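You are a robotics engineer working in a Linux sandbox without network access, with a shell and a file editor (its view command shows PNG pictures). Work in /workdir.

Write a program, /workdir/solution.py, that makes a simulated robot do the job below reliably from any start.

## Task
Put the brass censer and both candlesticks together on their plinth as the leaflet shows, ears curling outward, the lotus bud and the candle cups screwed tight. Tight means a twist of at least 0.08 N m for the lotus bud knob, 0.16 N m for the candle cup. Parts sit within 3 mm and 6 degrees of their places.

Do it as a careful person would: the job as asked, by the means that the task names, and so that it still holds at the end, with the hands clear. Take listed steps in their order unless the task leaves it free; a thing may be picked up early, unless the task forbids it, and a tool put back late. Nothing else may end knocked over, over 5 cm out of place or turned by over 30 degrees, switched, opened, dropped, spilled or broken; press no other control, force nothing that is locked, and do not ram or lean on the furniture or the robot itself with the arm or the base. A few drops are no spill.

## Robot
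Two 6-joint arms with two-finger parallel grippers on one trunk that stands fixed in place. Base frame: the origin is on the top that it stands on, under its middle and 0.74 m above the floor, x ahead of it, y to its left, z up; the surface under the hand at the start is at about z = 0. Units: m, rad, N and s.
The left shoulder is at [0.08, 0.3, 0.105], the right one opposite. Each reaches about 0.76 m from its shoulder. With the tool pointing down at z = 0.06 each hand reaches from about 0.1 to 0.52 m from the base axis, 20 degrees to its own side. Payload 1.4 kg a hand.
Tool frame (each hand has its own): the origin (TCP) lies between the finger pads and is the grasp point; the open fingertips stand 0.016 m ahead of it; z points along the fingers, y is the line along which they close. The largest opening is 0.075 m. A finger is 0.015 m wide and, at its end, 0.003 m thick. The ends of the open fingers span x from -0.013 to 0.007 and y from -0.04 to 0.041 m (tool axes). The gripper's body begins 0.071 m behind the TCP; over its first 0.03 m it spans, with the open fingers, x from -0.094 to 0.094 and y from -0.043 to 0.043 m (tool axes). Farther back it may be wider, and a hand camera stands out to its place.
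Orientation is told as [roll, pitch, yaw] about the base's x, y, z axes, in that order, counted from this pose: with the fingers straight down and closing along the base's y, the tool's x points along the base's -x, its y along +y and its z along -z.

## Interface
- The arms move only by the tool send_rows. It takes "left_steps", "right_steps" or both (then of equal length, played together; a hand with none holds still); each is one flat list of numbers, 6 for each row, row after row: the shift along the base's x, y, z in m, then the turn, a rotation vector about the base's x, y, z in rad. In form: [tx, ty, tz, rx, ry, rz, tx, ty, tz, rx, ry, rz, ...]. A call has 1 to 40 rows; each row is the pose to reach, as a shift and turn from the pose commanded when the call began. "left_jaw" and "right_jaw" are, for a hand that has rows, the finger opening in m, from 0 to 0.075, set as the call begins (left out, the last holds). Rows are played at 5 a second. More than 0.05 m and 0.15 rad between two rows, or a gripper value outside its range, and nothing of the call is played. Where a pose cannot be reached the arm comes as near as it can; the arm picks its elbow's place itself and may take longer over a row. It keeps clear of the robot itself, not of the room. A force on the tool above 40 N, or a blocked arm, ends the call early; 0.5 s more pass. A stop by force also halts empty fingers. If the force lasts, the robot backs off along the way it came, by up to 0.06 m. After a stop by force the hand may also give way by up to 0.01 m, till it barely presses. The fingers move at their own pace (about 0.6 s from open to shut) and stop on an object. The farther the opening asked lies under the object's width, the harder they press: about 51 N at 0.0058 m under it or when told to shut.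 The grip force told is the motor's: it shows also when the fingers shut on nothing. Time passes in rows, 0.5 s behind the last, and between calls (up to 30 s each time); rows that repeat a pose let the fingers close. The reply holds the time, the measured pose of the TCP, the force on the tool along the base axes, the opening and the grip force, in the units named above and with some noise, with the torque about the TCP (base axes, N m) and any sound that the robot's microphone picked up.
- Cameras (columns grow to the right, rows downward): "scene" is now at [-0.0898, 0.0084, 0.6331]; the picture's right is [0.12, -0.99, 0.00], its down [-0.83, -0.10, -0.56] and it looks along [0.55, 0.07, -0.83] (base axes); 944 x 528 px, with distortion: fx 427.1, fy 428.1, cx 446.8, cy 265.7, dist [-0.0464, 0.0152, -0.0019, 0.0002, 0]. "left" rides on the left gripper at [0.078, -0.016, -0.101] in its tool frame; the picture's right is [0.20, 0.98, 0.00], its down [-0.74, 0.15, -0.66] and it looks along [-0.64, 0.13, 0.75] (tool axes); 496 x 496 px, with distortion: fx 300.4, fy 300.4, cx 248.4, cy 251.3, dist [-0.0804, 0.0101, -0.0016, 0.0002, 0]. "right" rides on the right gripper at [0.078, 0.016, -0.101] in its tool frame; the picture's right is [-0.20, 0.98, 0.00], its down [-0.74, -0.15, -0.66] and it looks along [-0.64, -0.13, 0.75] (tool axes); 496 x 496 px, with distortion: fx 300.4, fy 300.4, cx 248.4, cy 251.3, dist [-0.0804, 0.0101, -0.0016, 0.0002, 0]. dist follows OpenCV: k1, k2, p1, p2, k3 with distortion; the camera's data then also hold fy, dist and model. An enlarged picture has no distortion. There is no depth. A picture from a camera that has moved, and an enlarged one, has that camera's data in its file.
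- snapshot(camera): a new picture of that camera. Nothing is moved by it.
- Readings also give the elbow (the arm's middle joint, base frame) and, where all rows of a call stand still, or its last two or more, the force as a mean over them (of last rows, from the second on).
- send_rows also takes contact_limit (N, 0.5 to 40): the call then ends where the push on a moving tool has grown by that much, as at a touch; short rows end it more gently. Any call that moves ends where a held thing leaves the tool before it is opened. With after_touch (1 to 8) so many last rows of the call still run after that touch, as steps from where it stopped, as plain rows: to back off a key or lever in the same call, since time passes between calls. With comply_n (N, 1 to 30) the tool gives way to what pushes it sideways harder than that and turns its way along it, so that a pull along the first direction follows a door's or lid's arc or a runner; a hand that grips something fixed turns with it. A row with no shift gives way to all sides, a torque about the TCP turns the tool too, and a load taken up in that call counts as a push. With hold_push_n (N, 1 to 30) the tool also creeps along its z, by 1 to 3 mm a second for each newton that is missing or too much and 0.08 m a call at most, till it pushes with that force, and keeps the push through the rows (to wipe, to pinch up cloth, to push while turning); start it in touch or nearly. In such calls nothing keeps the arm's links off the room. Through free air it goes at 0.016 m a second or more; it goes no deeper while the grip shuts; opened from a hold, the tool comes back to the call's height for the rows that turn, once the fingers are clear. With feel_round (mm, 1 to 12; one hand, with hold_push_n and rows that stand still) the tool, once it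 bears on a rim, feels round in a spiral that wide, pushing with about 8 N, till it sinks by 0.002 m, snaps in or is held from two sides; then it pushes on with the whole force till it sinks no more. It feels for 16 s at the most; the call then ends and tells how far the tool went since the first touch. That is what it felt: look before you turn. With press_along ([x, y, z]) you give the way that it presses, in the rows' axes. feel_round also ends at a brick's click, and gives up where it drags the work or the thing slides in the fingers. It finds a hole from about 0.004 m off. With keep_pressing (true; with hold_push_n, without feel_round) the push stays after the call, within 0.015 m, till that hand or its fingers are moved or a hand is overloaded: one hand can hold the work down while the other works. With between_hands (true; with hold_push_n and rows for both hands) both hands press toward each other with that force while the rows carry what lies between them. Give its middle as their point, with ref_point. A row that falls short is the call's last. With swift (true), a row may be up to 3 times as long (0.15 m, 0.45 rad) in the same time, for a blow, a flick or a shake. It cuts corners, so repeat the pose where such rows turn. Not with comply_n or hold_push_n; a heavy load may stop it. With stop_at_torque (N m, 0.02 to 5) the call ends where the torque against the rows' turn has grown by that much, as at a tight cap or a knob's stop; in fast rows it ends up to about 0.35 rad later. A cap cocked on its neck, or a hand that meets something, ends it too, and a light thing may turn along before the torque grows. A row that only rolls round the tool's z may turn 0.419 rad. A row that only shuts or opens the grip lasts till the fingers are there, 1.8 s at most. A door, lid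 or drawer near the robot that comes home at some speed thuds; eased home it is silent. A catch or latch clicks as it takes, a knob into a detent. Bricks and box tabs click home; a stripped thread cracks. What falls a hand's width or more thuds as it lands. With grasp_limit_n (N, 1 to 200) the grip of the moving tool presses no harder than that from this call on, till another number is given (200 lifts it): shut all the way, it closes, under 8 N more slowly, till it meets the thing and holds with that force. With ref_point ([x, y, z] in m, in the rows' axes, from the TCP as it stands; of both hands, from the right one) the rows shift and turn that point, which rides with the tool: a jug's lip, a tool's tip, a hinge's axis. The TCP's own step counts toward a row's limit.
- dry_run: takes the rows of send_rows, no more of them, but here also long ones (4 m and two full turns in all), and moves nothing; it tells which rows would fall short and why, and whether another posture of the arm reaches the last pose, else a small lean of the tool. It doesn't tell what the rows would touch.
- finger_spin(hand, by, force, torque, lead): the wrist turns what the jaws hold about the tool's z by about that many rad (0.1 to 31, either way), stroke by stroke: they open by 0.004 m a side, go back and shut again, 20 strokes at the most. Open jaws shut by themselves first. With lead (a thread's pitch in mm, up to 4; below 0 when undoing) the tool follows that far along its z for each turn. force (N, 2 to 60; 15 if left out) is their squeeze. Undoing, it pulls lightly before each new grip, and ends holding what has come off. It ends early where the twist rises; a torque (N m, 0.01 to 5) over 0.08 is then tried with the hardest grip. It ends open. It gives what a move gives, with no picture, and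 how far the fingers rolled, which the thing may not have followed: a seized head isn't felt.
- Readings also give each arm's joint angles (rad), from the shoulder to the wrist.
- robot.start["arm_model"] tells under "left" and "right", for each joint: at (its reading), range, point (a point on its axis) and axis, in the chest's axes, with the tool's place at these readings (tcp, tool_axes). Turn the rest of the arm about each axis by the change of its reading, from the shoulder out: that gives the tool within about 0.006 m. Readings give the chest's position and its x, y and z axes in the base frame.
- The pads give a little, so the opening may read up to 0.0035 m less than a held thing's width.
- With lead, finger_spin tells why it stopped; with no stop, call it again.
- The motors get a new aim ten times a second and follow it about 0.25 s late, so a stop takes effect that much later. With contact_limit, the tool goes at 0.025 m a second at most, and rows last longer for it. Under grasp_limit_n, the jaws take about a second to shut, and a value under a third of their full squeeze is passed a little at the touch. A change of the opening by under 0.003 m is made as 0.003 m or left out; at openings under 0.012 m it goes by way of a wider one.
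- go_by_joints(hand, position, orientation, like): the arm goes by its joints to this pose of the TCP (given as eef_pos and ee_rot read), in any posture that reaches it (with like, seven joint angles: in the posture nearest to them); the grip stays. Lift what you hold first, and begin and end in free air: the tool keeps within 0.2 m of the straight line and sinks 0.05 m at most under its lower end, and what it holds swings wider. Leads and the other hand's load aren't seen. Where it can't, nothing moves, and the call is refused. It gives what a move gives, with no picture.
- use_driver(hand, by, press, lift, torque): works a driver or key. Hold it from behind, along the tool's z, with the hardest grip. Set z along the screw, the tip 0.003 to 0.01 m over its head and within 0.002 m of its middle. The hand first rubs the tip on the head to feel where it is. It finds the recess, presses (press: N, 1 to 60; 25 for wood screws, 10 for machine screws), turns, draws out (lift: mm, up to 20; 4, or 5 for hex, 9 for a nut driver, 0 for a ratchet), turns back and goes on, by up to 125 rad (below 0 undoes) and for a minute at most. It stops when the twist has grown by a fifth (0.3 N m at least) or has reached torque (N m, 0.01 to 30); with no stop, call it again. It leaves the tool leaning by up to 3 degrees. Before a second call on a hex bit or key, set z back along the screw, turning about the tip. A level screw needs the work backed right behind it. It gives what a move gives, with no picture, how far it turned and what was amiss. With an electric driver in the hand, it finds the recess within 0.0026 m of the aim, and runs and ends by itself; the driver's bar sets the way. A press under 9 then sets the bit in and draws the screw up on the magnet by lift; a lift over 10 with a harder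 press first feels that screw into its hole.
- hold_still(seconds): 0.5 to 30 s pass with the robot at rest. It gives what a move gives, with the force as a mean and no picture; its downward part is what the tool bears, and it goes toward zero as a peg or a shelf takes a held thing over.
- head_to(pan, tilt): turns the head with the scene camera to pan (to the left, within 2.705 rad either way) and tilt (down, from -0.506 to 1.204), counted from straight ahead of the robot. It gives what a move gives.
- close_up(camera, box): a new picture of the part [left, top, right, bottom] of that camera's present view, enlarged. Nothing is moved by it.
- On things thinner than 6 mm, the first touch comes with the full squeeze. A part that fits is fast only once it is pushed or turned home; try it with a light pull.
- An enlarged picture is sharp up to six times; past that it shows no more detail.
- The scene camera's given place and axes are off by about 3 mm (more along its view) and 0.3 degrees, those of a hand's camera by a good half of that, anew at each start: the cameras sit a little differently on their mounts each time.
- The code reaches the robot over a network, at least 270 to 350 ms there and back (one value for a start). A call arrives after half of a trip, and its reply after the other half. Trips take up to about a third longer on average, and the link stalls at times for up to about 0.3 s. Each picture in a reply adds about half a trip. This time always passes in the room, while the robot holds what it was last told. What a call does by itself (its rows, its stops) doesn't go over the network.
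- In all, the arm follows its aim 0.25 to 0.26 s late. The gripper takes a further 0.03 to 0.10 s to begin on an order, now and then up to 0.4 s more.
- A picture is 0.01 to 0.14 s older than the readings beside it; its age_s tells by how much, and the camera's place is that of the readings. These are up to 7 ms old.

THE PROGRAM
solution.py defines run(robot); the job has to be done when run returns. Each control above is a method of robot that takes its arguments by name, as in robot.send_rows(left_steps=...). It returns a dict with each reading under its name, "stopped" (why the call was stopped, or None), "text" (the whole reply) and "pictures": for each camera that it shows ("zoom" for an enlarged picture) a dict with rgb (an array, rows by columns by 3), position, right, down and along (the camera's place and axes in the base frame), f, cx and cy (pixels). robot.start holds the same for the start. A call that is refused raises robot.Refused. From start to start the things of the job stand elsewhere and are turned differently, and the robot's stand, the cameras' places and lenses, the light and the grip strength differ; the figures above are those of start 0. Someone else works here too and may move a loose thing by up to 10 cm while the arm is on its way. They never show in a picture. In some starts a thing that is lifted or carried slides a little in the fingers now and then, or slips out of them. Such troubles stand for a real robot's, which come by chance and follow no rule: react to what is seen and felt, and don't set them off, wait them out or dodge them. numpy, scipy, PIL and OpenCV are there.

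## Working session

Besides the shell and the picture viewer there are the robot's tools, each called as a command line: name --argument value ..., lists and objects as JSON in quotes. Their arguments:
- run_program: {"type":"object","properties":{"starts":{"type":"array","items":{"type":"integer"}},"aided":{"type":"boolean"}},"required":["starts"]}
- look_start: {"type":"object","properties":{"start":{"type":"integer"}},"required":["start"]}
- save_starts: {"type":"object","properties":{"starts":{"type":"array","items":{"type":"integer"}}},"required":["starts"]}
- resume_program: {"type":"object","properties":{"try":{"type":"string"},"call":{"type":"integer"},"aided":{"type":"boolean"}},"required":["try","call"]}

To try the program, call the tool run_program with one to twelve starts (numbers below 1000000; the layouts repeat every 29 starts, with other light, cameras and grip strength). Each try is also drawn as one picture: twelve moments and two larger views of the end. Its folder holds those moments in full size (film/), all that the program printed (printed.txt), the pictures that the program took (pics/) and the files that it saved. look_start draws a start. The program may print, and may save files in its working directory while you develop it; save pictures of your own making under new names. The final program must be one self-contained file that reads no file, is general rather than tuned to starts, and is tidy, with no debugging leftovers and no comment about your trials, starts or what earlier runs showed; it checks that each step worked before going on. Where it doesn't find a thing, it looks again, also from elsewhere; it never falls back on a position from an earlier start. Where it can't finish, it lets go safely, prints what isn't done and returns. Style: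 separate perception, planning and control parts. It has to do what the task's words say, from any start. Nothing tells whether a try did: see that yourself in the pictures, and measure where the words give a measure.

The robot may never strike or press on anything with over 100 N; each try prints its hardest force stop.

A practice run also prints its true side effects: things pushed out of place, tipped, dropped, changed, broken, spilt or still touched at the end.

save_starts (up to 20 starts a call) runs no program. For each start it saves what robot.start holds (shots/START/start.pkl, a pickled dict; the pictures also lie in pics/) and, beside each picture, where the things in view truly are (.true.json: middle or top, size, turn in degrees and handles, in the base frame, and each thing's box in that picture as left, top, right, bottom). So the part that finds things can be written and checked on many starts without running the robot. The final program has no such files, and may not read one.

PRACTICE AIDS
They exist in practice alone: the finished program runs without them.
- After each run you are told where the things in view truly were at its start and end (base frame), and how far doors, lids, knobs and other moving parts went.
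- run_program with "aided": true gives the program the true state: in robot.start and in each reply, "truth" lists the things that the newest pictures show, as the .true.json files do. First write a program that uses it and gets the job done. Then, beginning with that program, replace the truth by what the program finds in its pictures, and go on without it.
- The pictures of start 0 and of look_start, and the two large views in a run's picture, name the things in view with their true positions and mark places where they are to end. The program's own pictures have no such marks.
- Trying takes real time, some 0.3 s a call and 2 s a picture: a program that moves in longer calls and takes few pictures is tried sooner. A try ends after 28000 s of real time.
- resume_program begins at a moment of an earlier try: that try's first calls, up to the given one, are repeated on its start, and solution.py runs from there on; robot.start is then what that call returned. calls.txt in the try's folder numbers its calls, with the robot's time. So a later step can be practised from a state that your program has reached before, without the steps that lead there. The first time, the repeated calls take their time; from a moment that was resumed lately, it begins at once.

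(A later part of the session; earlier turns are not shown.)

```bash
cd /workdir && cat src/70_look.py
```

```text
# =============================================================================
# Control: keeping an eye on things
# =============================================================================

class Lookout:
    """Takes pictures and keeps the scene up to date from them.

    puzzles are where brass was seen but no part made out. unseen weighs the places to be searched.
    """

    TOUR = ((0.35, 0.41, 0.23, -0.55, 0.75, -0.3), (0.41, 0.36, 0.24, -0.75, 0.63, 0.65),
            (0.3, 0.33, 0.22, -0.44, 0.78, -0.35), (0.35, 0.29, 0.25, -0.91, 0.78, -0.35),
            (0.36, 0.27, 0.21, -0.48, 0.36, -0.27), (0.37, 0.25, 0.26, -0.35, 0.49, 0.53),
            (0.3, 0.16, 0.22, -0.9, 0.55, 0.24), (0.24, 0.08, 0.21, -0.54, 0.68, -0.71),
            (0.26, 0.06, 0.23, -0.09, 0.73, 0.16), (0.4, 0.02, 0.21, -0.44, 0.52, 0.18),
            (0.42, 0.13, 0.26, 0.23, 0.6, -0.38), (0.36, 0.17, 0.21, 0.1, 0.48, 0.24))
    HEAD_TOUR = (0.4, 0.75), (-0.4, 0.75), (0, 0.6), (0, 0.95)
    HEAD_SEARCH = (0, 1.05), (0.9, 1.0), (-0.9, 1.0)
    LOOKS = 18
    PLACES = np.array([place for place in level_grid((-0.01, 0.64), (-0.81, 0.82), 0.03, 0.03).reshape(-1, 3)
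                       if 0.1 < np.hypot(place[0] - 0.06, abs(place[1]) - 0.3) < 0.6 and norm(place) > 0.1])
    LOOSE = {"scene": spread(0.7, 0.7, 0.7, 0.03, 0.03, 0.03), "left": spread(0.05, 0.05, 0.05, 0.01, 0.01, 0.01),
             "right": spread(0.05, 0.05, 0.05, 0.01, 0.01, 0.01)}

    def __init__(self, driver, scene, mover, rng):
        self.driver, self.scene, self.mover, self.rng = driver, scene, mover, rng
        self.puzzles, self.unseen = [], np.ones(len(self.PLACES))

    def blockers(self, without=()):
        bodies = self.scene.things() + self.mover.bodies("left") + self.mover.bodies("right")
        return [body for body in bodies if body not in without]

    # --- Getting to know the robot and the table

    def survey(self):
        """Calibrates the arms and cameras, and finds all things."""
        views = self.calibrate()
        leaflet = find_leaflet(self.driver.rig.landmarks, self.rng)
        self.scene.fixtures += [leaflet] if leaflet else []
        self.search()
        if not self.scene.plinth.part:
            raise Trouble("the plinth is nowhere to be seen")
        self.level(views)
        self.measure_plinth(self.scene.plinth.part)
        self.scene.note_table()

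    def calibrate(self):
        """Takes overlapping pictures with all cameras and adjusts the rig to them; returns the views."""
        driver, views = self.driver, []
        for side, arm in driver.arms.items():
            place = driver.pose(side)[:2, 3]
            driver.swing(side, [arm.backward(tool_pose([*place, *way[:1]], 0, way[1])) for way in ((0.165, 0.15), (0.23, 0.6))])
            driver.relax(side)
            self.mover.travel(side, parked(arm))
        views += [driver.turn_head(*direction) for direction in self.HEAD_TOUR]
        views.append(driver.close_up("scene", np.array([[0.55, 0.25, 0.1], [0.55, -0.25, 0.1]]), 0.05))
        for side, arm in driver.arms.items():
            for x, y, z, heading, tilt, roll in self.TOUR:
                tool = tool_pose([x, y * arm.sign, z], heading * arm.sign, tilt) @ turn(2, roll * arm.sign)
                self.mover.travel(side, arm.backward(tool))
                views.append(driver.snapshot(side))
            self.mover.travel(side, parked(arm))
        fitting = driver.rig.calibrate(views)
        log("cal", fitting)  #D
        if np.median(fitting) < 15:
            raise Trouble("the pictures show too little to calibrate the arms")
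        return views

    def level(self, views):
        """Lays the calibrated frame's z = 0 on the table, as the standing parts show it from several sides."""
        points, spreads, masks = [], [], [past_fingers(view) for view in views]
        for part in [part for part in self.scene.loose if lean_of(part.pose) < DEG]:
            seeing = [view for view, mask in zip(views, masks) if view.inside(pixels := view.pixels(part.box)).all()
                      and mask[tuple(pixels.astype(int).T[::-1])].all()]
            seeing = [views[0]] + sorted(seeing, key=lambda view: -view.scale_at(part.middle))[:4]
            probe = Body(part.shape, part.pose, spread(4, 4, 5, 0.3, 0.3, 3))
            fit_bodies([probe], seeing, self.scene.things([part]), reach=6 * MM)
            if probe.support > SURE - 0.1:
                points.append(probe.pose[:3, 3])
                spreads.append(np.hypot(probe.doubt[2, 2] ** 0.5, 0.4 * MM))
        change = table_plane(np.reshape(points, (-1, 3)), np.array(spreads))
        log("level", mm(difference(change, np.eye(4))), "rest", (apply(change, np.reshape(points, (-1, 3)))[:, 2] / MM).round(1), (np.array(spreads) / MM).round(1))  #D
        self.driver.rig.move_frame(change)
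        eye = self.driver.wide_view("scene").eye
        for body in self.scene.things():
            height, ray = body.pose[2, 3] * (lean_of(body.pose) > DEG), apply(change, body.pose[:3, 3]) - eye
            body.pose = make_pose(body.pose[:3, :3], eye + ray * (height - eye[2]) / ray[2])

    def measure_plinth(self, plinth):
        self.face(plinth.middle, 150)
        views = [self.driver.close_up("scene", apply(plinth.pose, [[x, 0, PLINTH_TOP]]), 0.085) for x in (-0.125, 0, 0.125)]
        plinth.pose, plinth.doubt = standing(*plinth.pose[:2, 3], 0, yaw_of(plinth.pose)), spread(5, 5, 0.5, 0.1, 0.1, 2)
        self.fit([plinth], [view for view in views if view], [self.scene.plinth.part], 9 * MM, "plinth")

    # --- Finding things

    def search(self):
        """Looks until all is found: from the head, and then with an arm posed to show what was hidden."""
        boards = [body for body in self.scene.fixtures if body.shape.look == "paper"]
        self.unseen[:] = ~hidden(self.driver.wide_view("scene").eye, self.PLACES, boards)
        for side in SIDES:
            self.mover.park(side)
        for attempt in range(self.LOOKS):
            if self.scene.plinth.part and not self.scene.missing():
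                break
            if attempt < len(self.HEAD_SEARCH):
                self.scan(self.driver.turn_head(*self.HEAD_SEARCH[attempt]))
            elif attempt == len(self.HEAD_SEARCH):
                self.check_seats()
            else:
                with contextlib.suppress(Trouble):
                    self.look_from_elsewhere()

    def look_from_elsewhere(self):
        driver, lookouts = self.driver, {}
        for side, arm in driver.arms.items():
            own = (self.PLACES[:, 1] * arm.sign > -0.05) & (self.unseen > 0.02 * self.unseen.max())
            if own.any():
                lookouts[side] = best_lookout(arm, driver.wide_view(side), driver.rig.mounts[side],
                                              driver.wide_view("scene").eye, self.PLACES[own], self.unseen[own],
                                              self.scene, self.rng)
        side = max(lookouts, key=lambda side: lookouts[side][0])
        log("  lookout", side, round(lookouts[side][0], 1), "of", self.unseen.sum().round(1), lookouts[side][2].round(2))  #D
        self.mover.park(OTHER[side])
        self.mover.travel(side, lookouts[side][1], WIDE_OPEN)
        self.review(side, lookouts[side][2], 200)

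    def review(self, side, point, border=70):
        """Looks around a point from the head and from a hand. Returns whether anything has changed."""
        view = self.face(point, border) or self.driver.snapshot("scene")
        return self.scan(view) | self.scan(self.driver.snapshot(side))

    def scan(self, view):
        """Forgets the parts that a wide view shows to be gone, and notes new ones. Returns whether there were any."""
        scene = self.scene
        if not scene.plinth.part:
            scene.plinth.part = find_plinth(view, self.blockers())
        before = [part for part in scene.things() if part.shape.holds]
        shares = dict(zip(before, brass_shown(view, before, self.blockers(before))))
        log("  scan", view.camera, [(p.shape.name[-4:], round(float(a), 2), round(float(b), 2)) for p, (a, b) in shares.items() if a > 0.3 and b < 0.75])  #D
        keep("scan", view, bodies=[(b.shape.name, b.pose) for b in scene.things()], qs=dict(self.driver.q))  #D
        for part, (shown, brass) in shares.items():
            if shown > 0.35 and brass < 0.45:
                scene.forget(part)
        if scene.missing():
            self.unseen[well_seen(view, self.PLACES, self.blockers(scene.things()))] *= 0.15
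            self.unseen[well_seen(view, self.PLACES, self.blockers())] *= 0.3
        tried = [] if scene.missing() else list(self.puzzles)
        while blobs := [(place, radius) for place, radius in brass_blobs(view, self.blockers())
                        if all(norm(place - other) > 0.012 for other in tried)]:
            tried.append(blobs[0][0])
            part = self.examine(view.camera, *blobs[0])
            if not part:
                self.note_puzzle(blobs[0][0])
                continue
            scene.loose.append(part)
            scene.fixtures += post_under(part)
            if scene.shortage(part.shape) < 0:
                twins = [twin for twin in scene.loose if twin.shape is part.shape]
                unseen = [twin for twin in twins if twin in shares and shares[twin][0] <= 0.35]
                for twin in unseen or [min(twins, key=lambda twin: twin.support)]:
                    scene.forget(twin)
        return set(before) != {part for part in scene.things() if part.shape.holds}

    def note_puzzle(self, place):
        if all(norm(place - other) > 0.02 for other in self.puzzles):
            self.unseen[norm(self.PLACES - place) < 0.04] += 3
        self.puzzles.append(place)

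    def examine(self, camera, place, radius):
        """The part that a patch of brass is: standing as usual, or else a missing one that has fallen."""
        view, known, plinth = self.driver.close_up(camera, place[None], radius + 0.035), self.blockers(), self.scene.plinth.part
        if view is None:
            return None
        part = identify(view, place, radius, [(shape, rest) for shape in PARTS for rest in usual_rests(shape)], known)
        if not part and self.scene.table is not None:
            on_plinth = plinth.shape.distance(apply(inverse(plinth.pose), place[None]))[0] < 0.01
            part = identify(view, place, radius, [(shape, shift(z=height) @ rest) for shape in self.scene.missing()
                                                  for rest in shape.rests for height in (0, PLINTH_TOP)[:1 + on_plinth]], known)
        log("  blob", camera, place.round(3), round(radius, 3), part and (part.shape.name, part.pose[:3, 3].round(4), round(part.support, 2), round(lean_of(part.pose) / DEG)))  #D
        keep("blob", view, place=place, radius=radius, bodies=[(b.shape.name, b.pose) for b in self.scene.things()], qs=dict(self.driver.q), post=[(part.shape.name, part.pose)] if part else [])  #D
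        return part

    def check_plinth(self):
        """Finds the plinth anew; if it has been moved, all that is on it goes along."""
        known = self.scene.plinth.part
        found = find_plinth(self.face(known.middle, 150) or self.driver.snapshot("scene"), self.blockers([known]))
        if found:
            offset = inverse(known.pose) @ found.pose
            found.pose = found.pose @ turn(2, np.pi * (offset[0, 0] < 0))
            self.measure_plinth(found)
            if found.support > LIKELY and norm(difference(found.pose, known.pose) * [1, 1, 0, 0, 0, 0.15]) > 3 * MM:
                self.scene.carry(self.scene.plinth, found.pose)

    def check_seats(self):
        """Looks whether missing parts are in or on their seats."""
        for seat in self.scene.seats if self.scene.table is not None else ():
            if not seat.part and seat.base.part and self.scene.shortage(seat.shape) > 0:
                heights = {0.0, THREAD * (seat.twist > 0), min(seat.entry, 0.02)}
                parts = [Body(seat.shape, seat.raised(height), spread(3, 3, 1.5, 4, 4, 4)) for height in heights]
                views = self.zooms([], np.concatenate([part.box for part in parts]))
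                for part in parts:
                    self.fit([part], views, tag="seat")
                part = max(parts, key=lambda part: part.support)
                if part.support > SURE and brass_shown(views[0], [part], [])[0][1] > 0.7:
                    self.settle(seat, part)

    def settle(self, seat, part):
        """Notes a part as seated if it is, and else as loose."""
        self.scene.forget(part)
        self.scene.fill(seat if seat.base and seat.takes(part) else Seat(part.shape), part)

    # --- Measuring things

    def face(self, point, border=70):
        """Turns the head to a point unless that is well in view; returns the new view, if any."""
        view = self.driver.wide_view("scene")
        if view.inside(view.pixels(point), border):
            return None
        way = point - view.eye
        return self.driver.turn_head(np.arctan2(way[1], way[0]), min(1.2, np.arctan2(-way[2], norm(way[:2]))))

    def zooms(self, sides, points):
        self.face(points.mean(0))
        views = [self.driver.close_up(camera, points, 0.009) for camera in ["scene", *sides]]
        return [view for view in views if view]

    def fit(self, bodies, views, without=(), reach=4 * MM, tag=""):
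        others = self.blockers([*bodies, *without])
        prior = [(b.shape if b.shape.name == "stack" else b.shape.name, b.pose, b.doubt) for b in bodies]  #D
        found = fit_bodies(bodies, views, others, [self.LOOSE[view.camera] for view in views], reach)
        log_fit(self, tag, bodies, views, prior, found, without, reach)  #D

    def locate(self, part, side):
        """Measures a loose part from the hand that is about to take it."""
        tilt = 0.25 if lean_of(part.pose) < 1.5 * DEG else 2 if part.shape is EAR else 5
        part.doubt = spread(3, 3, 1.5, tilt, tilt, 4)
        self.fit([part], self.zooms([side], part.box), reach=9 * MM, tag="locate")
        if part.support < LIKELY:
            self.scene.forget(part)
            raise Trouble(f"the {part.shape.name} is not where it was")

    def guide(self, seat):
        """What a seat is on, as one body, and the parts that this is made of."""
        base = self.scene.plinth
        parts = [base.part] if seat.base is base else [p for p in self.scene.stack(seat.base) if p is not seat.part]
        guide = merged(parts)
        guide.doubt = spread(1.2, 1.2, 0.8, 0.12, 0.12, 0.15 if seat.base is base else 1.5)
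        return guide, parts

    def around(self, seat):
        """Points around the mouth of a seat."""
        span = 0.05 if seat.base is self.scene.plinth else 0.03
        return apply(seat.raised(seat.entry - 0.02), [(x, y, 0) for x in (-span, span) for y in (-span, span)])

    def measure_grip(self, seat=None, sides=()):
        """Measures how the gripped part sits in the hand, and with it the seat that it is near."""
        grip = self.scene.grip
        part, tool = grip.part, self.driver.pose(grip.side)
        part.pose = tool @ grip.pose
        views = self.zooms([grip.side, *sides], np.r_[part.box, self.around(seat)] if seat else part.box)
        guide, members = self.guide(seat) if seat else (None, [])
        slid = [(0, 0)] + list(itertools.product((0, 5 * MM, 10 * MM), (0, -12 * DEG, 12 * DEG, -25 * DEG, 25 * DEG)))[1:]
        tries = []
        for drop, swing in slid:
            pivot = make_pose(tool[:3, :3], apply(part.pose, grip.hold.point))
            pose = shift(z=-drop) @ pivot @ turn(1, swing) @ inverse(pivot) @ part.pose
            bodies = [Body(part.shape, pose, doubt_at(spread(2, 1, 2, 1.5, 4, 1.5), pivot, pose[:3, 3]))]
            bodies += [copy.copy(guide)] if seat else []
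            self.fit(bodies, views, [part] + members, tag="grip")
            tries.append(bodies)
            if bodies[0].support > SURE - 0.05 * (len(tries) == 1):
                break
        bodies = max(tries, key=lambda bodies: bodies[0].support + 0.05 * (bodies is tries[0]))
        if bodies[0].support < LIKELY - 0.1:
            raise Trouble(f"the {part.shape.name} cannot be made out in the hand")
        part.pose = bodies[0].pose
        grip.pose = inverse(self.driver.pose(grip.side)) @ part.pose
        if seat:
            self.note_guide(seat, bodies[1])

    def sight_offered(self, side):
        """The gripped part as the other hand sees it."""
        part = self.scene.grip.part
        probe = Body(part.shape, part.pose, spread(2, 2, 2, 0.7, 0.7, 0.7))
        self.fit([probe], self.zooms([side], part.box), [part], 6 * MM, "offered")
        if probe.support < LIKELY:
            raise Trouble(f"the {side} hand does not see the {part.shape.name}")
        return probe

    def note_guide(self, seat, guide):
        if guide.support < LIKELY - 0.15:
            raise Trouble(f"the {seat.base.shape.name} is not where it was")
        self.scene.carry(seat.base, guide.pose)

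    def inspect(self, seat, sides):
        """Measures how a part sits in its seat."""
        part = seat.part
        guide, members = self.guide(seat)
        probe = Body(part.shape, part.pose, spread(1.5, 1.5, 1.5, *[3 if part.shape is EAR else 1] * 2, 3))
        self.fit([probe, guide], self.zooms(sides, np.r_[part.box, self.around(seat)]), [part] + members, tag="inspect")
        if probe.support < LIKELY - 0.1:
            self.scene.forget(part)
            raise Trouble(f"the {part.shape.name} is not seen in its seat")
        self.note_guide(seat, guide)
        part.pose = probe.pose
        log("  SEAT", part.shape.name, (np.array(seat.error(part)) / [MM, MM, DEG]).round(1))  #D
        self.settle(seat, part)
        if not seat.part:
            raise Trouble(f"the {part.shape.name} does not sit right")
```

```bash
cd /workdir && cat src/75_hands.py src/80_job.py
```

```text
# =============================================================================
# Control: taking, seating and screwing
# =============================================================================

class Hands:
    """The work at the parts. engaged tells which hands are at one, with the hold that each uses."""

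    STAND_OFF = 0.12
    LIGHT_PRESS, FIRM_PRESS = 3.0, 16.0
    TAPS = np.array([(0, 0), (0, 0), (0.8, 0), (-0.8, 0), (0, 0.8), (0, -0.8)]) * MM

    def __init__(self, driver, scene, mover, lookout, planner):
        self.driver, self.scene, self.mover, self.lookout, self.planner = driver, scene, mover, lookout, planner
        self.engaged, self.free_height = {}, None

    def glide(self, side, pose, *arguments, **options):
        self.mover.check(side, self.driver.glide(side, pose, *arguments, **options))

    def approach(self, side, tool, jaw=None):
        """Takes a hand to a pose, and looks from a way off whether things still stand as known."""
        arm = self.driver.arms[side]
        route = self.mover.route(side, arm.solve(tool, 0.0, self.driver.payload[side]), jaw or 0.0)
        far = np.flatnonzero(norm(arm.forward(route)[:, :3, 3] - tool[:3, 3]) > self.STAND_OFF)
        pause = min(far[-1] + 1, len(route) - 1) if len(far) else 0
        if pause:
            self.mover.follow(side, route[:pause], jaw and min(jaw, self.driver.width(side)))
        if self.lookout.review(side, tool[:3, 3]):
            raise Trouble("things have been moved")
        self.mover.follow(side, route[pause:], jaw)

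    def enter(self, grasp, tool):
        """Brings the open fingers around a part from in front of it."""
        side = grasp.side
        if norm(apply(inverse(tool), self.driver.pose(side)[:3, 3])[:2]) > 5 * MM:
            self.glide(side, tool @ shift(z=-BACK_OFF))
        self.engaged[side] = grasp.hold
        self.glide(side, tool @ shift(z=-12 * MM))
        self.glide(side, tool, 0.006)

    def check_width(self, side, hold, name):
        log("  shut", self.driver.width(side), self.driver.readings[side + "_gripper_force"])  #D
        if abs(self.driver.width(side) + MM - hold.width) > 4.5 * MM:
            raise Trouble(f"the fingers have not shut on the {name}")

    def shut_on(self, part, grasp):
        """Grips a measured part; returns the grip."""
        side, tool = grasp.side, part.pose @ grasp.pose
        self.enter(grasp, tool)
        log("  at grasp", mm(difference(self.driver.pose(side), tool)))  #D
        pose = inverse(self.driver.pose(side)) @ part.pose
        self.mover.check(side, self.driver.set_jaw(side, 0.0))
        self.check_width(side, grasp.hold, part.shape.name)
        pose[1, 3] -= apply(pose, grasp.hold.point)[1]
        self.driver.load_point[side] = apply(pose, part.shape.centre)
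        return Grip(side, part, grasp.hold, pose)

    def open_and_leave(self, side):
        """Takes all force off a part, opens the fingers, and backs off along them."""
        here, hold = self.driver.pose(side), self.engaged.pop(side)
        self.driver.trim[side] = np.zeros(6)
        self.driver.glide(side, here, learn=0, payload=0.0)
        self.driver.set_jaw(side, hold.opening)
        arm = self.driver.arms[side]
        ways = here @ np.array([shift(z=-share * BACK_OFF) for share in (1, 0.75, 0.5, 0.25, 0)])
        self.glide(side, ways[np.argmax(arm.margin(arm.solve(ways)) > 0)], learn=0)

    def get_clear(self):
        """Takes the hands away from the parts that they are at; a gripped part is lifted free."""
        for side in list(self.engaged):
            if self.mover.grip(side):
                here = self.driver.pose(side)
                del self.engaged[side]
                self.glide(side, shift(z=max(self.free_height - here[2, 3], 0)) @ here, 0.006,
                           payload=self.scene.grip.part.shape.mass)
            else:
                self.open_and_leave(side)

    def take(self, move):
        """Picks a loose part up."""
        part, grasp, side = move.part, move.grasp, move.grasp.side
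        self.mover.park(OTHER[side])
        self.approach(side, part.pose @ grasp.pose @ shift(z=-BACK_OFF), grasp.hold.opening)
        self.lookout.locate(part, side)
        spot, tool = self.planner.source(part), part.pose @ grasp.pose
        if not np.isfinite(spot.costs(self.driver.arms[side], grasp.hold, tool[None], strict=0.4)[0]):
            raise Trouble(f"the {part.shape.name} needs another grasp")
        self.planner.shunned.append(tool)
        grip = self.shut_on(part, grasp)
        self.scene.forget(part)
        self.scene.grip, self.free_height = grip, tool[2, 3] + spot.rise
        self.glide(side, shift(z=spot.rise) @ tool, 0.008, payload=part.shape.mass)
        del self.engaged[side]
        self.planner.shunned.pop()
        log("  lifted", mm(difference(self.driver.pose(side), shift(z=spot.rise) @ tool)), self.driver.width(side))  #D
        self.lookout.measure_grip()
        log("  centre", side, (apply(grip.pose, grasp.hold.point) / MM).round(1))  #D

    def hand_over(self, handover):
        """Passes the gripped part to the other hand."""
        giver, taking, part = self.scene.grip.side, handover.taking, self.scene.grip.part
        self.mover.park(taking.side)
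        self.mover.travel(giver, self.driver.arms[giver].solve(handover.tool))
        self.lookout.measure_grip()
        before = self.driver.arms[taking.side].solve(part.pose @ taking.pose @ shift(z=-BACK_OFF))
        self.mover.travel(taking.side, before, taking.hold.opening)
        probe = self.lookout.sight_offered(taking.side)
        grip = self.shut_on(probe, taking)
        self.engaged[giver], grip.part = self.scene.grip.hold, part
        self.scene.grip = grip
        del self.engaged[taking.side]
        self.glide(taking.side, self.driver.pose(taking.side), learn=0, payload=part.shape.mass)
        self.open_and_leave(giver)
        self.mover.park(giver)
        self.lookout.measure_grip()

    def put(self, seat, spin, sweep):
        """Brings the gripped part to a seat, lowers it home, and lets it go."""
        grip, side = self.scene.grip, self.scene.grip.side
        arm = self.driver.arms[side]

        def tool(height, aside=(0, 0)):
            return seat.raised(height) @ shift(*aside) @ turn(2, spin) @ inverse(grip.pose)

        arrivals = np.array([tool(seat.entry + height) for height in (26 * MM, 20 * MM, 14 * MM, HOVER)])
        self.mover.park(OTHER[side])
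        q = arm.solve(arrivals)
        roomy = (arm.margin(q) > JOINT_MARGIN) & (self.mover.gaps(side, np.nan_to_num(q)) > LEAST_GAP)
        self.approach(side, arrivals[np.argmax(roomy) if roomy.any() else -1])
        self.lookout.measure_grip(seat if seat.base else None)
        if not np.isfinite(self.planner.target(seat).costs(arm, grip.hold, tool(0)[None], strict=0.2)[0]):
            raise Trouble(f"the {seat.shape.name} has shifted in the fingers")
        self.engaged[side], self.free_height = grip.hold, tool(seat.entry + HOVER)[2, 3]
        for aside in self.TAPS:
            if seat.base:
                self.line_up(seat, functools.partial(tool, aside=aside))
            if self.lower(seat, functools.partial(tool, aside=aside)):
                break
            self.glide(side, tool(seat.entry + 5 * MM), 0.006, learn=0, payload=seat.shape.mass)
        else:
            raise Trouble(f"the {seat.shape.name} does not go into its seat")
        grip.part.pose = self.driver.pose(side) @ grip.pose
        self.scene.fill(seat, grip.part)
        seat.tight = False
        if seat.twist:
            self.turn(seat, Grasp(side, grip.hold, inverse(grip.pose)), spin, spin - sweep, self.LIGHT_PRESS)
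        self.open_and_leave(side)
        if seat.base:
            self.lookout.inspect(seat, [side])
        else:
            self.lookout.locate(grip.part, side)

    def line_up(self, seat, tool):
        """Holds the gripped part just over its seat, until the pictures show it in line."""
        grip, side = self.scene.grip, self.scene.grip.side

        def miss(height):
            return difference(self.driver.pose(side) @ grip.pose, tool(seat.entry + height) @ grip.pose)

        for heights in ((6 * MM, 4 * MM, 2.5 * MM), (2.5 * MM, 2 * MM), (2 * MM, 2 * MM), (2 * MM, 2 * MM)):
            for height in heights:
                self.glide(side, tool(seat.entry + height), 0.004)
                log("   settle", mm(miss(height)))  #D
                if height < 3 * MM and norm(miss(height)[:2]) < 0.4 * MM:
                    break
            self.lookout.measure_grip(seat)
            log("  miss", mm(miss(height)), self.driver.width(side))  #D
            if norm(miss(height)[:2]) < 0.6 * MM and norm(miss(height)[3:]) < 1.5 * DEG:
                return

    def lower(self, seat, tool):
        """Lowers the gripped part. Returns whether it went home."""
        grip, side = self.scene.grip, self.scene.grip.side
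        home = THREAD * (seat.twist > 0)

        def height():
            return (self.driver.pose(side) @ grip.pose)[2, 3] - seat.pose[2, 3]

        for stage in np.arange(seat.entry - 7 * MM, 5 * MM, -30 * MM):
            self.glide(side, tool(stage), 0.003 if stage > seat.entry - 0.01 else 0.006, learn=0)
            log("  down", round(stage / MM), mm(difference(self.driver.pose(side), tool(stage))))  #D
            if height() > stage + 4.5 * MM:
                return False
        self.glide(side, tool(home - 2 * MM), 0.004, learn=0, payload=-0.1, late=True)
        log("  home", mm(difference(self.driver.pose(side), tool(home))), self.driver.readings[side + "_wrist_force"])  #D
        return height() < home + 2.5 * MM or not seat.base

    def stroke_poses(self, seat, grasp, azimuths):
        return seat.raised(seat.error(seat.part)[1]) @ turn(2, azimuths) @ grasp.pose

    def turn(self, seat, grasp, begin, end, press, limit=None):
        """Shuts on a screwed part and turns it clockwise, pressing down.

        With a limit (N m) the turn ends where the twist reaches it. Returns whether it did.
        """
        side, load = grasp.side, -press / GRAVITY
        self.driver.load_point[side] = apply(inverse(grasp.pose), grasp.hold.point)
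        start = self.stroke_poses(seat, grasp, np.full(6, begin))
        loads = np.interp(range(6), (2, 5), (self.driver.payload[side], load))
        self.mover.check(side, self.driver.trace(side, start, loads, jaw=0.0))
        self.check_width(side, grasp.hold, seat.shape.name)
        azimuths = np.linspace(begin, end, int((begin - end) / (0.05 if limit else 0.125)) + 2)[1:]
        stopped = self.driver.trace(side, self.stroke_poses(seat, grasp, azimuths), stop_at_torque=limit or 0.7)
        local = inverse(seat.pose) @ self.driver.pose(side) @ inverse(grasp.pose)
        log("  turn", press, limit, round(begin / DEG), round(end / DEG), round(wrap(yaw_of(local) - end) / DEG), (local[:3, 3] / MM).round(1), round(lean_of(local) / DEG, 1), stopped, self.driver.readings[side + "_wrist_force"], self.driver.readings[side + "_moment"], self.driver.width(side))  #D
        turned = wrap(begin - yaw_of(local))
        sunk = min(max(turned, 0) / (2 * np.pi) * PITCH, max(seat.error(seat.part)[1], 0))
        seat.part.pose = seat.part.pose @ shift(z=-sunk)
        if stopped and not (limit and "torque" in stopped):
            self.mover.check(side, stopped)
        return bool(stopped) and turned < 25 * DEG

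    def come_round(self, seat, stroke, azimuth):
        """Lets a screwed part go, and takes the open hand around it to an azimuth."""
        grasp, side = stroke.grasp, stroke.grasp.side
        middle = (stroke.begin + stroke.end) / 2
        now = middle + wrap(yaw_of(inverse(seat.pose) @ self.driver.pose(side) @ inverse(grasp.pose)) - middle)
        if self.driver.payload[side]:
            loads = np.linspace(self.driver.payload[side], 0, 3)[1:]
            self.mover.check(side, self.driver.trace(side, self.stroke_poses(seat, grasp, np.full(2, now)), loads))
        azimuths = np.r_[[now] * 3, np.linspace(now, azimuth, int(abs(azimuth - now) / 0.13) + 2)[1:], azimuth]
        self.mover.check(side, self.driver.trace(side, self.stroke_poses(seat, grasp, azimuths), jaw=grasp.hold.opening))

    def engage(self, seat, press, longest):
        """Brings open fingers around a screwed part. Returns the stroke that they are to make."""
        stroke = self.planner.stroke(seat, press, longest)
        if stroke is None:
            raise Trouble(f"no hand can turn the {seat.shape.name}")
        grasp, side = stroke.grasp, stroke.grasp.side
        log("STROKE", side, press, round(np.arccos(-grasp.pose[2, 2]) / DEG), (np.array([stroke.entry, stroke.begin, stroke.end]) / DEG).round(), round(stroke.cost, 1))  #D
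        self.mover.park(OTHER[side])
        self.approach(side, self.stroke_poses(seat, grasp, stroke.entry) @ shift(z=-BACK_OFF), grasp.hold.opening)
        self.lookout.inspect(seat, [side])
        tool = self.stroke_poses(seat, grasp, stroke.entry)
        self.planner.shunned.append(tool)
        self.enter(grasp, tool)
        return stroke

    def disengage(self, seat, stroke):
        self.come_round(seat, stroke, stroke.entry)
        self.open_and_leave(stroke.grasp.side)
        self.planner.shunned.pop()

    def run_down(self, seat):
        """Screws a part down lightly, until it is seen to sit on its base."""
        stroke = self.engage(seat, self.LIGHT_PRESS, 10)
        each, idle = (stroke.begin - stroke.end) / (2 * np.pi) * PITCH, 0
        while (height := seat.error(seat.part)[1]) > 0.5 * MM and idle < 2:
            count = int(min(6, np.ceil(height / each)))
            for _ in range(count):
                self.come_round(seat, stroke, stroke.begin)
                self.turn(seat, stroke.grasp, stroke.begin, stroke.end, self.LIGHT_PRESS * (1 + idle))
            self.come_round(seat, stroke, stroke.entry)
            self.lookout.inspect(seat, [stroke.grasp.side])
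            idle += height - seat.error(seat.part)[1] < 0.3 * count * each
        self.disengage(seat, stroke)
        if height > THREAD - MM:
            self.scene.fill(Seat(seat.shape), seat.part)
        if height > 1.5 * MM:
            raise Trouble(f"the {seat.shape.name} does not screw down")

    def tighten(self, seat):
        """Screws a part home, pressing so that what it sits on bears the twist, until that is felt twice."""
        if seat.error(seat.part)[1] > 0.8 * MM:
            self.run_down(seat)
        stroke, felt = self.engage(seat, self.FIRM_PRESS, 5), 0
        for _ in range(12):
            self.come_round(seat, stroke, stroke.begin)
            held = self.turn(seat, stroke.grasp, stroke.begin, stroke.end, self.FIRM_PRESS, 1.3 * seat.twist)
            felt = felt + 1 if held else 0
            if felt == 2:
                self.come_round(seat, stroke, stroke.begin)
                self.turn(seat, stroke.grasp, stroke.begin, stroke.end, self.FIRM_PRESS, 2.2 * seat.twist)
                break
        self.disengage(seat, stroke)
        self.lookout.inspect(seat, [stroke.grasp.side])
        seat.tight = felt == 2 and seat.error(seat.part)[1] < 1.2 * MM
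        if not seat.tight:
            raise Trouble(f"the {seat.shape.name} is not felt to be tight")


# =============================================================================
# The job
# =============================================================================

class Job:
    """Works through the leaflet's steps, always from what the scene is seen to be."""

    TRIES_FOR_A_STEP = 24
    TRIES_WITH_A_GRIP = 4

    def __init__(self, robot):
        rng = np.random.default_rng(0)
        self.driver, self.scene = Driver(robot), Scene()
        self.mover = Mover(self.driver, self.scene, rng)
        self.lookout = Lookout(self.driver, self.scene, self.mover, rng)
        self.planner = Planner(self.driver.arms, self.scene, rng)
        self.hands = Hands(self.driver, self.scene, self.mover, self.lookout, self.planner)
        self.move, self.sought = None, []

    def assemble(self):
        tries, troubles = collections.Counter(), 0
        while seats := self.scene.pending() or self.final_check():
            tries[seats[0].shape] += 1
            try:
                if troubles:
                    self.recover(troubles)
                self.advance(seats)
                troubles = 0
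            except (Trouble, np.linalg.LinAlgError) as trouble:
                log("TROUBLE", trouble)  #D
                troubles += 1
                if tries[seats[0].shape] > self.TRIES_FOR_A_STEP:
                    raise Trouble(str(trouble)) from trouble
            if tries[seats[0].shape] > 2 * self.TRIES_FOR_A_STEP:
                raise Trouble(f"the {seats[0].shape.name} cannot be brought to its seat")
            checkpoint(self)  #D

    def advance(self, seats):
        """Does the next piece of work toward finishing the seats of one step."""
        if self.scene.grip:
            return self.deliver(self.scene.grip, self.move)
        missing = self.scene.missing()
        if missing and (missing != self.sought or seats[0].shape in missing):
            self.lookout.search()
            self.sought = self.scene.missing()
            if self.scene.pending() != seats:
                return None
        for seat in seats:
            if seat.part:
                return self.hands.tighten(seat)
        self.move = self.planner.next_move(seats)
        log("MOVE", self.move.part.shape.name, self.move.part.pose[:3, 3].round(3), self.move.grasp.side, self.move.part.shape.holds.index(self.move.grasp.hold), round(np.arccos(-self.move.grasp.pose[2, 2]) / DEG), round(self.move.grasp.cost, 1), self.move.seat and (bool(self.move.seat.base), self.move.seat.pose[:3, 3].round(3)))  #D
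        return self.hands.take(self.move)

    def deliver(self, grip, move):
        """Brings the gripped part to its seat, by way of the other hand if need be; else sets it down."""
        move.tries += 1
        arm, seat = self.driver.arms[grip.side], move.seat
        if seat and (seat.base is None or seat.base.part) and move.tries <= self.TRIES_WITH_A_GRIP:
            if spin := self.planner.target(seat).spin_for(arm, grip):
                return self.hands.put(seat, *spin)
            if handover := self.planner.handover(grip, seat):
                log("HANDOVER", round(handover.cost, 1), grip.part.shape.holds.index(handover.taking.hold), handover.tool[:3, 3].round(3))  #D
                return self.hands.hand_over(handover)
        return self.set_down(grip)

    def set_down(self, grip):
        seat = self.planner.place_to_rest(grip)
        log("SET DOWN", seat.pose[:3, 3].round(3))  #D
        self.hands.put(seat, *self.planner.target(seat).spin_for(self.driver.arms[grip.side], grip))

    def recover(self, troubles):
        """Gets the hands clear after trouble; if it lasts, looks at everything anew."""
        self.hands.get_clear()
        if troubles > 1:
            if not self.scene.grip:
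                for side in SIDES:
                    self.mover.rise(side)
                    self.mover.park(side)
            self.lookout.check_plinth()
            for direction in self.lookout.HEAD_SEARCH:
                self.lookout.scan(self.driver.turn_head(*direction))

    def final_check(self):
        """Parks the arms and looks the set over. Returns the seats that need more work."""
        with contextlib.suppress(Trouble):
            self.hands.get_clear()
            for side in SIDES:
                self.mover.park(side)
            self.lookout.scan(self.lookout.face(self.scene.plinth.part.middle, 150) or self.driver.snapshot("scene"))
        return self.scene.pending()

    def let_go(self):
        """Leaves whatever is held on the table, and parks the arms."""
        with contextlib.suppress(Trouble):
            self.hands.get_clear()
        for _ in range(3):
            with contextlib.suppress(Trouble):
                if self.scene.grip:
                    self.set_down(self.scene.grip)
        for side in SIDES:
            with contextlib.suppress(Trouble):
                self.hands.get_clear()
                self.mover.park(side)

    def undone(self):
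        return [f"{seat.shape.name} not {'tight' if seat.part else 'in place'}" for seat in self.scene.seats if not seat.done]


def run(robot):
    robot = Recorder(robot)  #D
    job = Job(robot)
    try:
        job.lookout.survey()
        after_survey(job)  #D
        job.assemble()
        print("The censer and both candlesticks are assembled on the plinth.")
    except Trouble as trouble:
        job.let_go()
        print(f"Stopped: {trouble}. Not done: {', '.join(job.undone())}.")
    log("END", job.undone(), "cpu", time.process_time())  #D
```

```bash
cd /workdir && cat src/50_plan.py src/55_grasp.py
```

```text
# =============================================================================
# Planning: ways that keep clear
# =============================================================================

FAR = 0.04
JOINT_WEIGHTS = np.array([0.35, 0.3, 0.3, 0.18, 0.15, 0.07])
POST_BODY = Body(POST, np.eye(4))


def gaps_between(movers, bodies):
    """Least distance from moving groups of points to bodies, for each of n cases; FAR at most.

    A mover is (n poses, cluster, allowance). A body's pose is one pose, or one for each case.
    """
    middles = np.array([apply(poses, cluster[0]) for poses, cluster, _ in movers])
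    radii = np.array([cluster[1] for _, cluster, _ in movers])[:, None]
    gaps = np.full(middles.shape[1], FAR)
    for body in bodies:
        back = inverse(body.pose)
        local = np.einsum("...ij,...j->...i", back[..., :3, :3], middles) + back[..., :3, 3]
        near = norm(local - np.clip(local, body.shape.low, body.shape.high)) - radii < gaps
        for index in np.flatnonzero(near.any(1)):
            poses, (_, _, points), allowance = movers[index]
            cases = np.flatnonzero(near[index] & (gaps > 0))
            relative = (back if back.ndim == 2 else back[cases]) @ poses[cases]
            gaps[cases] = np.minimum(gaps[cases], body.shape.distance(apply(relative, points)).min(1) + allowance)
    return gaps


def hand_movers(side, tools, width):
    """The fingertips, and the rest of the hand, as movers."""
    fingers = [(tools @ shift(y=sign * width / 2), FINGERS[sign].clusters) for sign in (-1, 1)]
    return ([(poses, clusters[0], 2.5 * MM) for poses, clusters in fingers],
            [(poses, cluster, MM) for poses, clusters in fingers for cluster in clusters[1:]]
            + [(tools, cluster, -MM) for cluster in PALMS[side].clusters])


def clearance(arm, q, width, obstacles, grip=None, brushed=(), floor=0.0):
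    """Least gap between the arm (with what it grips) and everything else, for each row of q.

    The fingertips may come near brushed bodies. The hand has to stay above floor.
    """
    frames = arm.frames(q, arm.true_links)
    tips, hand = hand_movers(arm.side, frames[6], width)
    load = [(frames[6] @ grip.pose, grip.part.shape.clusters[0], 0.0)] if grip else []
    limbs = [(frames[joint], cluster, -4 * MM) for joint in (1, 2, 3) for cluster in LIMBS[joint].clusters]
    own = [Body(LIMBS[joint], frames[joint]) for joint in (0, 1)]
    gaps = np.minimum(gaps_between(tips + hand + load + limbs, [POST_BODY] + obstacles),
                      gaps_between(tips + hand + load, own))
    if brushed:
        gaps = np.minimum(gaps, gaps_between(hand, brushed))
    for movers, level in ((tips + hand + load, floor), (limbs, 0.0)):
        for poses, (middle, radius, points), allowance in movers:
            low = np.flatnonzero(apply(poses, middle)[:, 2] - radius - level < gaps)
            heights = poses[low, 2, :3] @ points.T + poses[low, 2, 3:] - level
            gaps[low] = np.minimum(gaps[low], heights.min(1, initial=1) + allowance)
    return gaps


class Router:
    """Finds a way for one arm through joint space that keeps clear of obstacles.

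    If both ends have the hand above floor, it stays there all the way.
    """

    ROUNDS = ((22 * MM, 0, 0), (22 * MM, 50, 0.5), (16 * MM, 60, 1), (11 * MM, 80, 1.5), (7 * MM, 120, 2))

    def __init__(self, arm, start, goal, width, obstacles, grip=None, floor=0.0):
        self.arm, self.grip, self.ends = arm, grip, np.array([start, goal])
        floor *= clearance(arm, self.ends, width, [], grip, floor=floor).min() > 0.01
        self.gaps = lambda q: clearance(arm, q, width, obstacles, grip, floor=floor)
        self.end_gaps, self.end_points = self.gaps(self.ends), arm.forward(self.ends)[:, :3, 3]

    def clear(self, q, wanted):
        """Which postures keep the wanted gap; less will do near the two ends."""
        away = norm(self.arm.forward(q)[:, None, :3, 3] - self.end_points)
        return self.gaps(q) >= np.minimum(wanted, (0.8 * self.end_gaps - MM + 0.15 * away).min(1))

    def clear_lines(self, starts, ends, wanted):
        """Which straight ways are clear; each is tried ever more finely."""
        good, pieces = np.ones(len(starts), bool), 2
        lengths = (abs(ends - starts) * JOINT_WEIGHTS).sum(1)
        while len(live := np.flatnonzero(good & (lengths > 0.007 * pieces))):
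            shares = np.arange(1, pieces, 2)[:, None, None] / pieces
            q = starts[live] + shares * (ends - starts)[live]
            good[live] = self.clear(q.reshape(-1, 6), wanted).reshape(q.shape[:2]).all(0)
            pieces *= 2
        return good

    def lengths(self, nodes):
        """Cost of the way between any two postures; tipping a heavy load counts too."""
        lengths = norm((nodes[:, None] - nodes) * JOINT_WEIGHTS) + 0.03
        if self.grip:
            downs = (self.arm.forward(nodes) @ self.grip.pose)[:, 2, :3]
            tipping = np.minimum(norm(downs - downs[0]), norm(downs - downs[1])) * self.grip.part.shape.mass
            lengths += tipping[:, None] + tipping
        return lengths

    def route(self, rng):
        """The corners of the way after its start; None if none is found."""
        nodes, good = self.ends, np.zeros((2, 2), bool)
        for wanted, count, wildness in self.ROUNDS:
            fresh = np.r_[waypoints_between(self.arm, self.ends, count, wildness, rng),
                          waypoints_near(self.arm, self.ends, count // 3, rng)]
            nodes = np.r_[nodes, fresh[self.clear(fresh, wanted)]] if len(fresh) else nodes
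            lengths, good = self.lengths(nodes), np.pad(good, (0, len(nodes) - len(good)))
            tried = good | np.eye(len(nodes), dtype=bool)
            for attempt in range(5):
                far, before = dijkstra(sparse.csr_matrix(lengths * good), indices=[0, 1], return_predecessors=True)
                guess = np.where(np.isfinite(far), far, lengths[:2] + 1)
                through = guess[0][:, None] + lengths + guess[1]
                through[tried | (np.isinf(far[0])[:, None] & np.isinf(far[1]))] = np.inf
                order = np.argsort(through, axis=None)[:70]
                first, second = np.unravel_index(order[through.flat[order] < far[0, 1]], through.shape)
                if attempt == 4 or not len(first):
                    break
                tried[first, second] = tried[second, first] = True
                good[first, second] = good[second, first] = self.clear_lines(nodes[first], nodes[second], wanted)
            if np.isfinite(far[0, 1]):
                route = [before[1, 0]]
                while route[-1] != 1:
                    route.append(before[1, route[-1]])
                return nodes[route]
        return None


def waypoints_near(arm, ends, count, rng):
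    """Random postures a little above or behind the ends of a way."""
    tools = arm.forward(ends[rng.integers(0, 2, count)])
    tools[:, :3, 3] += (rng.normal(size=(count, 3)) * 0.015 + np.outer(rng.uniform(0, 0.07, count), UP)
                        - tools[:, :3, 2] * rng.uniform(-0.01, 0.05, (count, 1)))
    q = arm.backward(tools)
    return q[arm.margin(q) > 0.02]


def waypoints_between(arm, ends, count, wildness, rng):
    """Random postures, most of them above the ends of a way or above the way itself."""
    share = np.clip(rng.uniform(-0.7, 1.7, (count * 3, 1)), 0, 1)
    tools = arm.forward(ends[0] + share * (ends[1] - ends[0]))
    lift = rng.uniform(0.1, 1, count * 3)
    tools[:, 2, 3] += lift * np.maximum(0.2 + 0.12 * wildness - tools[:, 2, 3], 0.1 * wildness)
    outward = tools[:, :2, 3] - arm.base[:2]
    inward = np.maximum(norm(outward) - 0.22, 0) * np.maximum(rng.uniform(-1, 1, count * 3), 0) * min(2 * wildness, 1)
    tools[:, :2, 3] += rng.normal(size=(count * 3, 2)) * 0.03 * wildness - unit(outward) * inward[:, None]
    q = arm.backward(tools)
    q[:, 3] = np.minimum(q[:, 3], JOINT_RANGE[3, 1] - 0.12)
    q[:, 3] -= rng.uniform(0, 0.4 * wildness, count * 3) * rng.integers(0, 2, count * 3)
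    return q[arm.margin(q) > 0.08][:count]


# =============================================================================
# Planning: grasps
# =============================================================================

LEAST_GAP = 4 * MM
JOINT_MARGIN = 0.035
BACK_OFF = 40 * MM
HOVER = 8 * MM
AZIMUTH_STEP = AZIMUTHS[1]


def strain(arm, q, gaps, strict=1.0):
    """A cost that grows as gaps get narrow and joints near their ends."""
    margin = arm.margin(q)
    cost = (6 * MM / np.maximum(gaps, MM)) ** 2 + 0.04 / np.maximum(margin, 0.01) + 0.1 * q[..., 5] ** 2
    return np.where((gaps >= strict * LEAST_GAP) & (margin >= strict * JOINT_MARGIN), cost, np.inf)


def clockwise(costs, steps):
    """For each azimuth (the last axis), the costs of it and of the next steps clockwise."""
    return np.array([np.roll(costs, step, -1) for step in range(steps + 1)])


class Spot:
    """A pose that a part is taken from or put at, with what each arm can do there.

    The part goes straight up from it by rise. others gives for each side the bodies of the
    other arm. At a seat the part may be turned to any way in which it looks the same, and
    the hand must be able to give a screwed part its first turn.
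    """

    FIRST_TURN = 4

    def __init__(self, shape, pose, rise, things, others, seat=None, part=None, shunned=()):
        self.shape, self.pose, self.rise, self.seat, self.part, self.shunned = shape, pose, rise, seat, part, shunned
        self.brushed = [body for body in things if body.shape.holds and norm(body.pose[:2, 3] - pose[:2, 3]) < 0.01]
        self.obstacles = {side: [b for b in things if b not in self.brushed] + others[side] for side in SIDES}
        self.sweep = self.FIRST_TURN if seat and seat.twist else 0
        every = max(1, round(shape.period / AZIMUTH_STEP)) if seat else len(AZIMUTHS)
        self.turns = np.arange(0, len(AZIMUTHS), every)
        self.tables = {}

    def gaps(self, arm, q, hold, opened):
        return clearance(arm, q, hold.opening if opened else hold.width, self.obstacles[arm.side], None,
                         self.brushed + [Body(self.shape, self.pose)] * opened)

    def costs(self, arm, hold, tools, strict=1.0):
        """Cost of taking or leaving the part with each tool pose; inf where it can't be done.

        The shut hand goes straight up, and the open hand backs off along its fingers.
        """
        stages = [(tools, True), (shift(z=self.rise) @ tools, False), (tools @ shift(z=-BACK_OFF), True),
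                  (tools @ shift(z=-BACK_OFF / 2), True)]
        stages += [(shift(z=height) @ tools, False) for height in np.arange(0.02, self.rise - 0.005, 0.025)]
        costs = np.where(tools[:, 2, 2] < -0.3, 0.0, np.inf)
        for poses, _ in stages[:3]:
            live = np.flatnonzero(costs < np.inf)
            costs[live[arm.margin(arm.backward(poses[live])) < -0.1]] = np.inf
        for poses, opened in stages:
            live = np.flatnonzero(costs < np.inf)
            q = arm.solve(poses[live], rounds=2)
            costs[live[arm.margin(q) < 0]] = np.inf
            q, live = q[costs[live] < np.inf], live[costs[live] < np.inf]
            if len(live):
                costs[live] = np.maximum(costs[live], strain(arm, q, self.gaps(arm, q, hold, opened), strict))
        weight = np.cross(self.pose[:3, :3] @ (self.shape.centre - hold.point), self.shape.mass * GRAVITY * UP)
        costs += np.nan_to_num(10 * abs(tools[:, :3, 1] @ weight))
        for tool in self.shunned:
            costs += 3 * (norm(tools[:, :3, 3] - tool[:3, 3]) + 0.05 * abs(tools - tool)[:, :3, :3].max((1, 2)) < 0.03)
        return costs

    def table(self, arm):
        """Cost of each grasp, by hold, lean and azimuth."""
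        if arm.side not in self.tables:
            costs = np.array([hold.cost + self.costs(arm, hold, (self.pose @ grasps).reshape(-1, 4, 4))
                              for hold, grasps in zip(self.shape.holds, self.shape.grasps)])
            costs = clockwise(costs.reshape(self.shape.grasps.shape[:3]), self.sweep).max(0)
            self.tables[arm.side] = (np.min([np.roll(costs, -k, 2) for k in self.turns], 0)
                                     + 0.25 * (LEANS[:, None] - 27 * DEG) ** 2)
        return self.tables[arm.side]

    def grasp(self, side, costs, flat_index):
        index = np.unravel_index(flat_index, costs.shape)
        return Grasp(side, self.shape.holds[index[0]], self.shape.grasps[index], costs[index])

    def grasps(self, arm):
        """All grasps that work here."""
        costs = self.table(arm)
        return [self.grasp(arm.side, costs, index) for index in np.flatnonzero(np.isfinite(costs))]

    def spin_for(self, arm, grip):
        """The best turn of a gripped part here, and how far the hand can go on clockwise; None if none works."""
        costs = self.costs(arm, grip.hold, self.pose @ turn(2, AZIMUTHS) @ inverse(grip.pose), strict=0.4)
        reach = np.cumprod(np.isfinite(clockwise(costs, 8)), 0).sum(0) - 1
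        total = clockwise(costs, self.sweep).max(0) - 0.1 * reach * (self.sweep > 0)
        best = self.turns[total[self.turns].argmin()]
        return (AZIMUTHS[best], reach[best] * AZIMUTH_STEP) if np.isfinite(total[best]) else None


class Grasp:
    """A way for one hand to grip a part; pose is the tool's in the part's frame."""

    def __init__(self, side, hold, pose, cost=0.0):
        self.side, self.hold, self.pose, self.cost = side, hold, pose, cost


def direct_grasp(arms, source, target):
    """The cheapest grasp that serves at both spots; None if there is none."""
    grasps = []
    for side, arm in arms.items():
        near = max(norm(spot.pose[:2, 3] - arm.base[:2]) for spot in (source, target)) < 0.74
        if near and np.isfinite(source.table(arm)).any():
            costs = source.table(arm) + target.table(arm)
            grasps.append(source.grasp(side, costs, costs.argmin()))
    return cheapest(grasps)


def cheapest(choices):
    return min((c for c in choices if c and np.isfinite(c.cost)), key=lambda choice: choice.cost, default=None)


class Stroke:
    """A way to turn a seated part: a grasp at azimuth 0, and the azimuths to come in at, begin at and end at."""

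    def __init__(self, grasp, entry, begin, end, cost):
        self.grasp, self.entry, self.begin, self.end, self.cost = grasp, entry, begin, end, cost


def best_stroke(arm, spot, press, longest):
    """The best stroke of one arm that can press down with press (N), of longest steps at most."""
    hold, grasps = spot.shape.holds[0], spot.shape.grasps[0]
    tools = (spot.pose @ grasps).reshape(-1, 4, 4)
    q = arm.solve(tools, rounds=2)
    live = np.flatnonzero((arm.margin(q) > 0) & (tools[:, 2, 2] < -0.45))
    if not len(live):
        return None
    q = q[live]
    aims = q + arm.lead(q, np.zeros(3), -press * UP)
    robot = [body for body in spot.obstacles[arm.side] if body.shape.look == "robot"]
    pressable = (arm.margin(aims) > 0.015) & (clearance(arm, aims, hold.width, robot) > 2 * LEAST_GAP)
    costs = np.full(len(tools), np.inf)
    costs[live] = np.where(pressable, strain(arm, q, spot.gaps(arm, q, hold, True)), np.inf)
    costs, entries = costs.reshape(grasps.shape[:2]), spot.costs(arm, hold, tools).reshape(grasps.shape[:2])
    strokes = []
    for steps in range(3, longest + 1):
        ways_in = clockwise(entries, steps)
        total = clockwise(costs, steps).max(0) + 0.3 * ways_in.min(0) + 2 * LEANS[:, None] ** 2 + 25 / steps
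        lean, begin = np.unravel_index(total.argmin(), total.shape)
        azimuths = (begin - np.array([ways_in[:, lean, begin].argmin(), 0, steps])) * AZIMUTH_STEP
        strokes.append(Stroke(Grasp(arm.side, hold, grasps[lean, 0]), *azimuths, total.min()))
    return cheapest(strokes)


class Handover:
    """A part passes from one hand to the other, with the giving tool at a pose in the air."""

    def __init__(self, giving, taking, tool, cost):
        self.giving, self.taking, self.tool, self.cost = giving, taking, tool, cost


def hand_gaps(pairs):
    """Least gaps between two hands at one part, as the second comes in and the first leaves."""
    gaps = np.empty(len(pairs))
    for holds in {(a.hold, b.hold) for a, b in pairs}:
        chosen = [i for i, (a, b) in enumerate(pairs) if (a.hold, b.hold) == holds]
        first, second = (np.array([pairs[i][k].pose for i in chosen]) for k in (0, 1))
        giver, taker = pairs[0][0].side, pairs[0][1].side
        stages = [stage for back in (shift(), shift(z=-BACK_OFF / 2), shift(z=-BACK_OFF))
                  for stage in ((first, holds[0].width, second @ back, holds[1].opening),
                                (first @ back, holds[0].opening, second, holds[1].width))]
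        gaps[chosen] = np.min([gaps_between(sum(hand_movers(taker, b, b_width), []), hand_bodies(giver, a, a_width))
                               for a, a_width, b, b_width in stages], 0)
    return gaps


def best_handover(arms, givings, takings, things, rng):
    """The best handover from one of the giving grasps to one of the taking ones; None if there is none."""
    if not givings or not takings:
        return None
    pairs = list(itertools.product(givings, takings))
    pairs = [pairs[i] for i in rng.permutation(len(pairs))[:500]]
    gaps = hand_gaps(pairs)
    pairs = [(a, b, a.cost + b.cost + (10 * MM / gap) ** 2) for (a, b), gap in zip(pairs, gaps) if gap > 1.5 * LEAST_GAP]
    if not pairs:
        return None
    pairs = sorted(pairs, key=lambda pair: pair[2])[:40]
    giver, taker = arms[pairs[0][0].side], arms[pairs[0][1].side]
    q = rng.uniform([0.3, -0.7, 0.9, -0.6, 0.5, -1.8], [1.4, 0.6, 2.4, 1.4, 2.6, 1.8], (30000, 6))
    tools = giver.forward(q)
    q = q[(abs(tools[:, :3, 3] - [0.33, 0, 0.28]) < [0.1, 0.13, 0.06]).all(1) & (tools[:, 2, 2] < 0.2)]
    which = rng.integers(0, len(pairs), len(q))
    tools = giver.frames(q, giver.true_links)[6]
    reaching = tools @ np.array([inverse(a.pose) @ b.pose for a, b, _ in pairs])[which]
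    margins = np.min([arm.margin(arm.solve(poses @ shift(z=-back), rounds=1))
                      for arm, poses in ((giver, tools), (taker, reaching)) for back in (0, BACK_OFF)], 0)
    costs = np.array([cost for _, _, cost in pairs])[which] + 0.3 / np.maximum(margins, 1e-3) + reaching[:, 2, 2]
    kept = [i for i in np.argsort(costs)[:80] if margins[i] > 0.12]
    if not kept:
        return None
    q, other = q[kept], taker.solve(reaching[kept], rounds=2)
    for arm, own, far_arm, far in ((giver, q, taker, other), (taker, other, giver, q)):
        limbs = robot_bodies(far_arm.side, far_arm.frames(far, far_arm.true_links), 0.0)[3:]
        costs[kept] += strain(arm, own, clearance(arm, own, 0.03, things + limbs) / 3)
    best = kept[costs[kept].argmin()]
    return cheapest([Handover(*pairs[which[best]][:2], tools[best], costs[best])])
```

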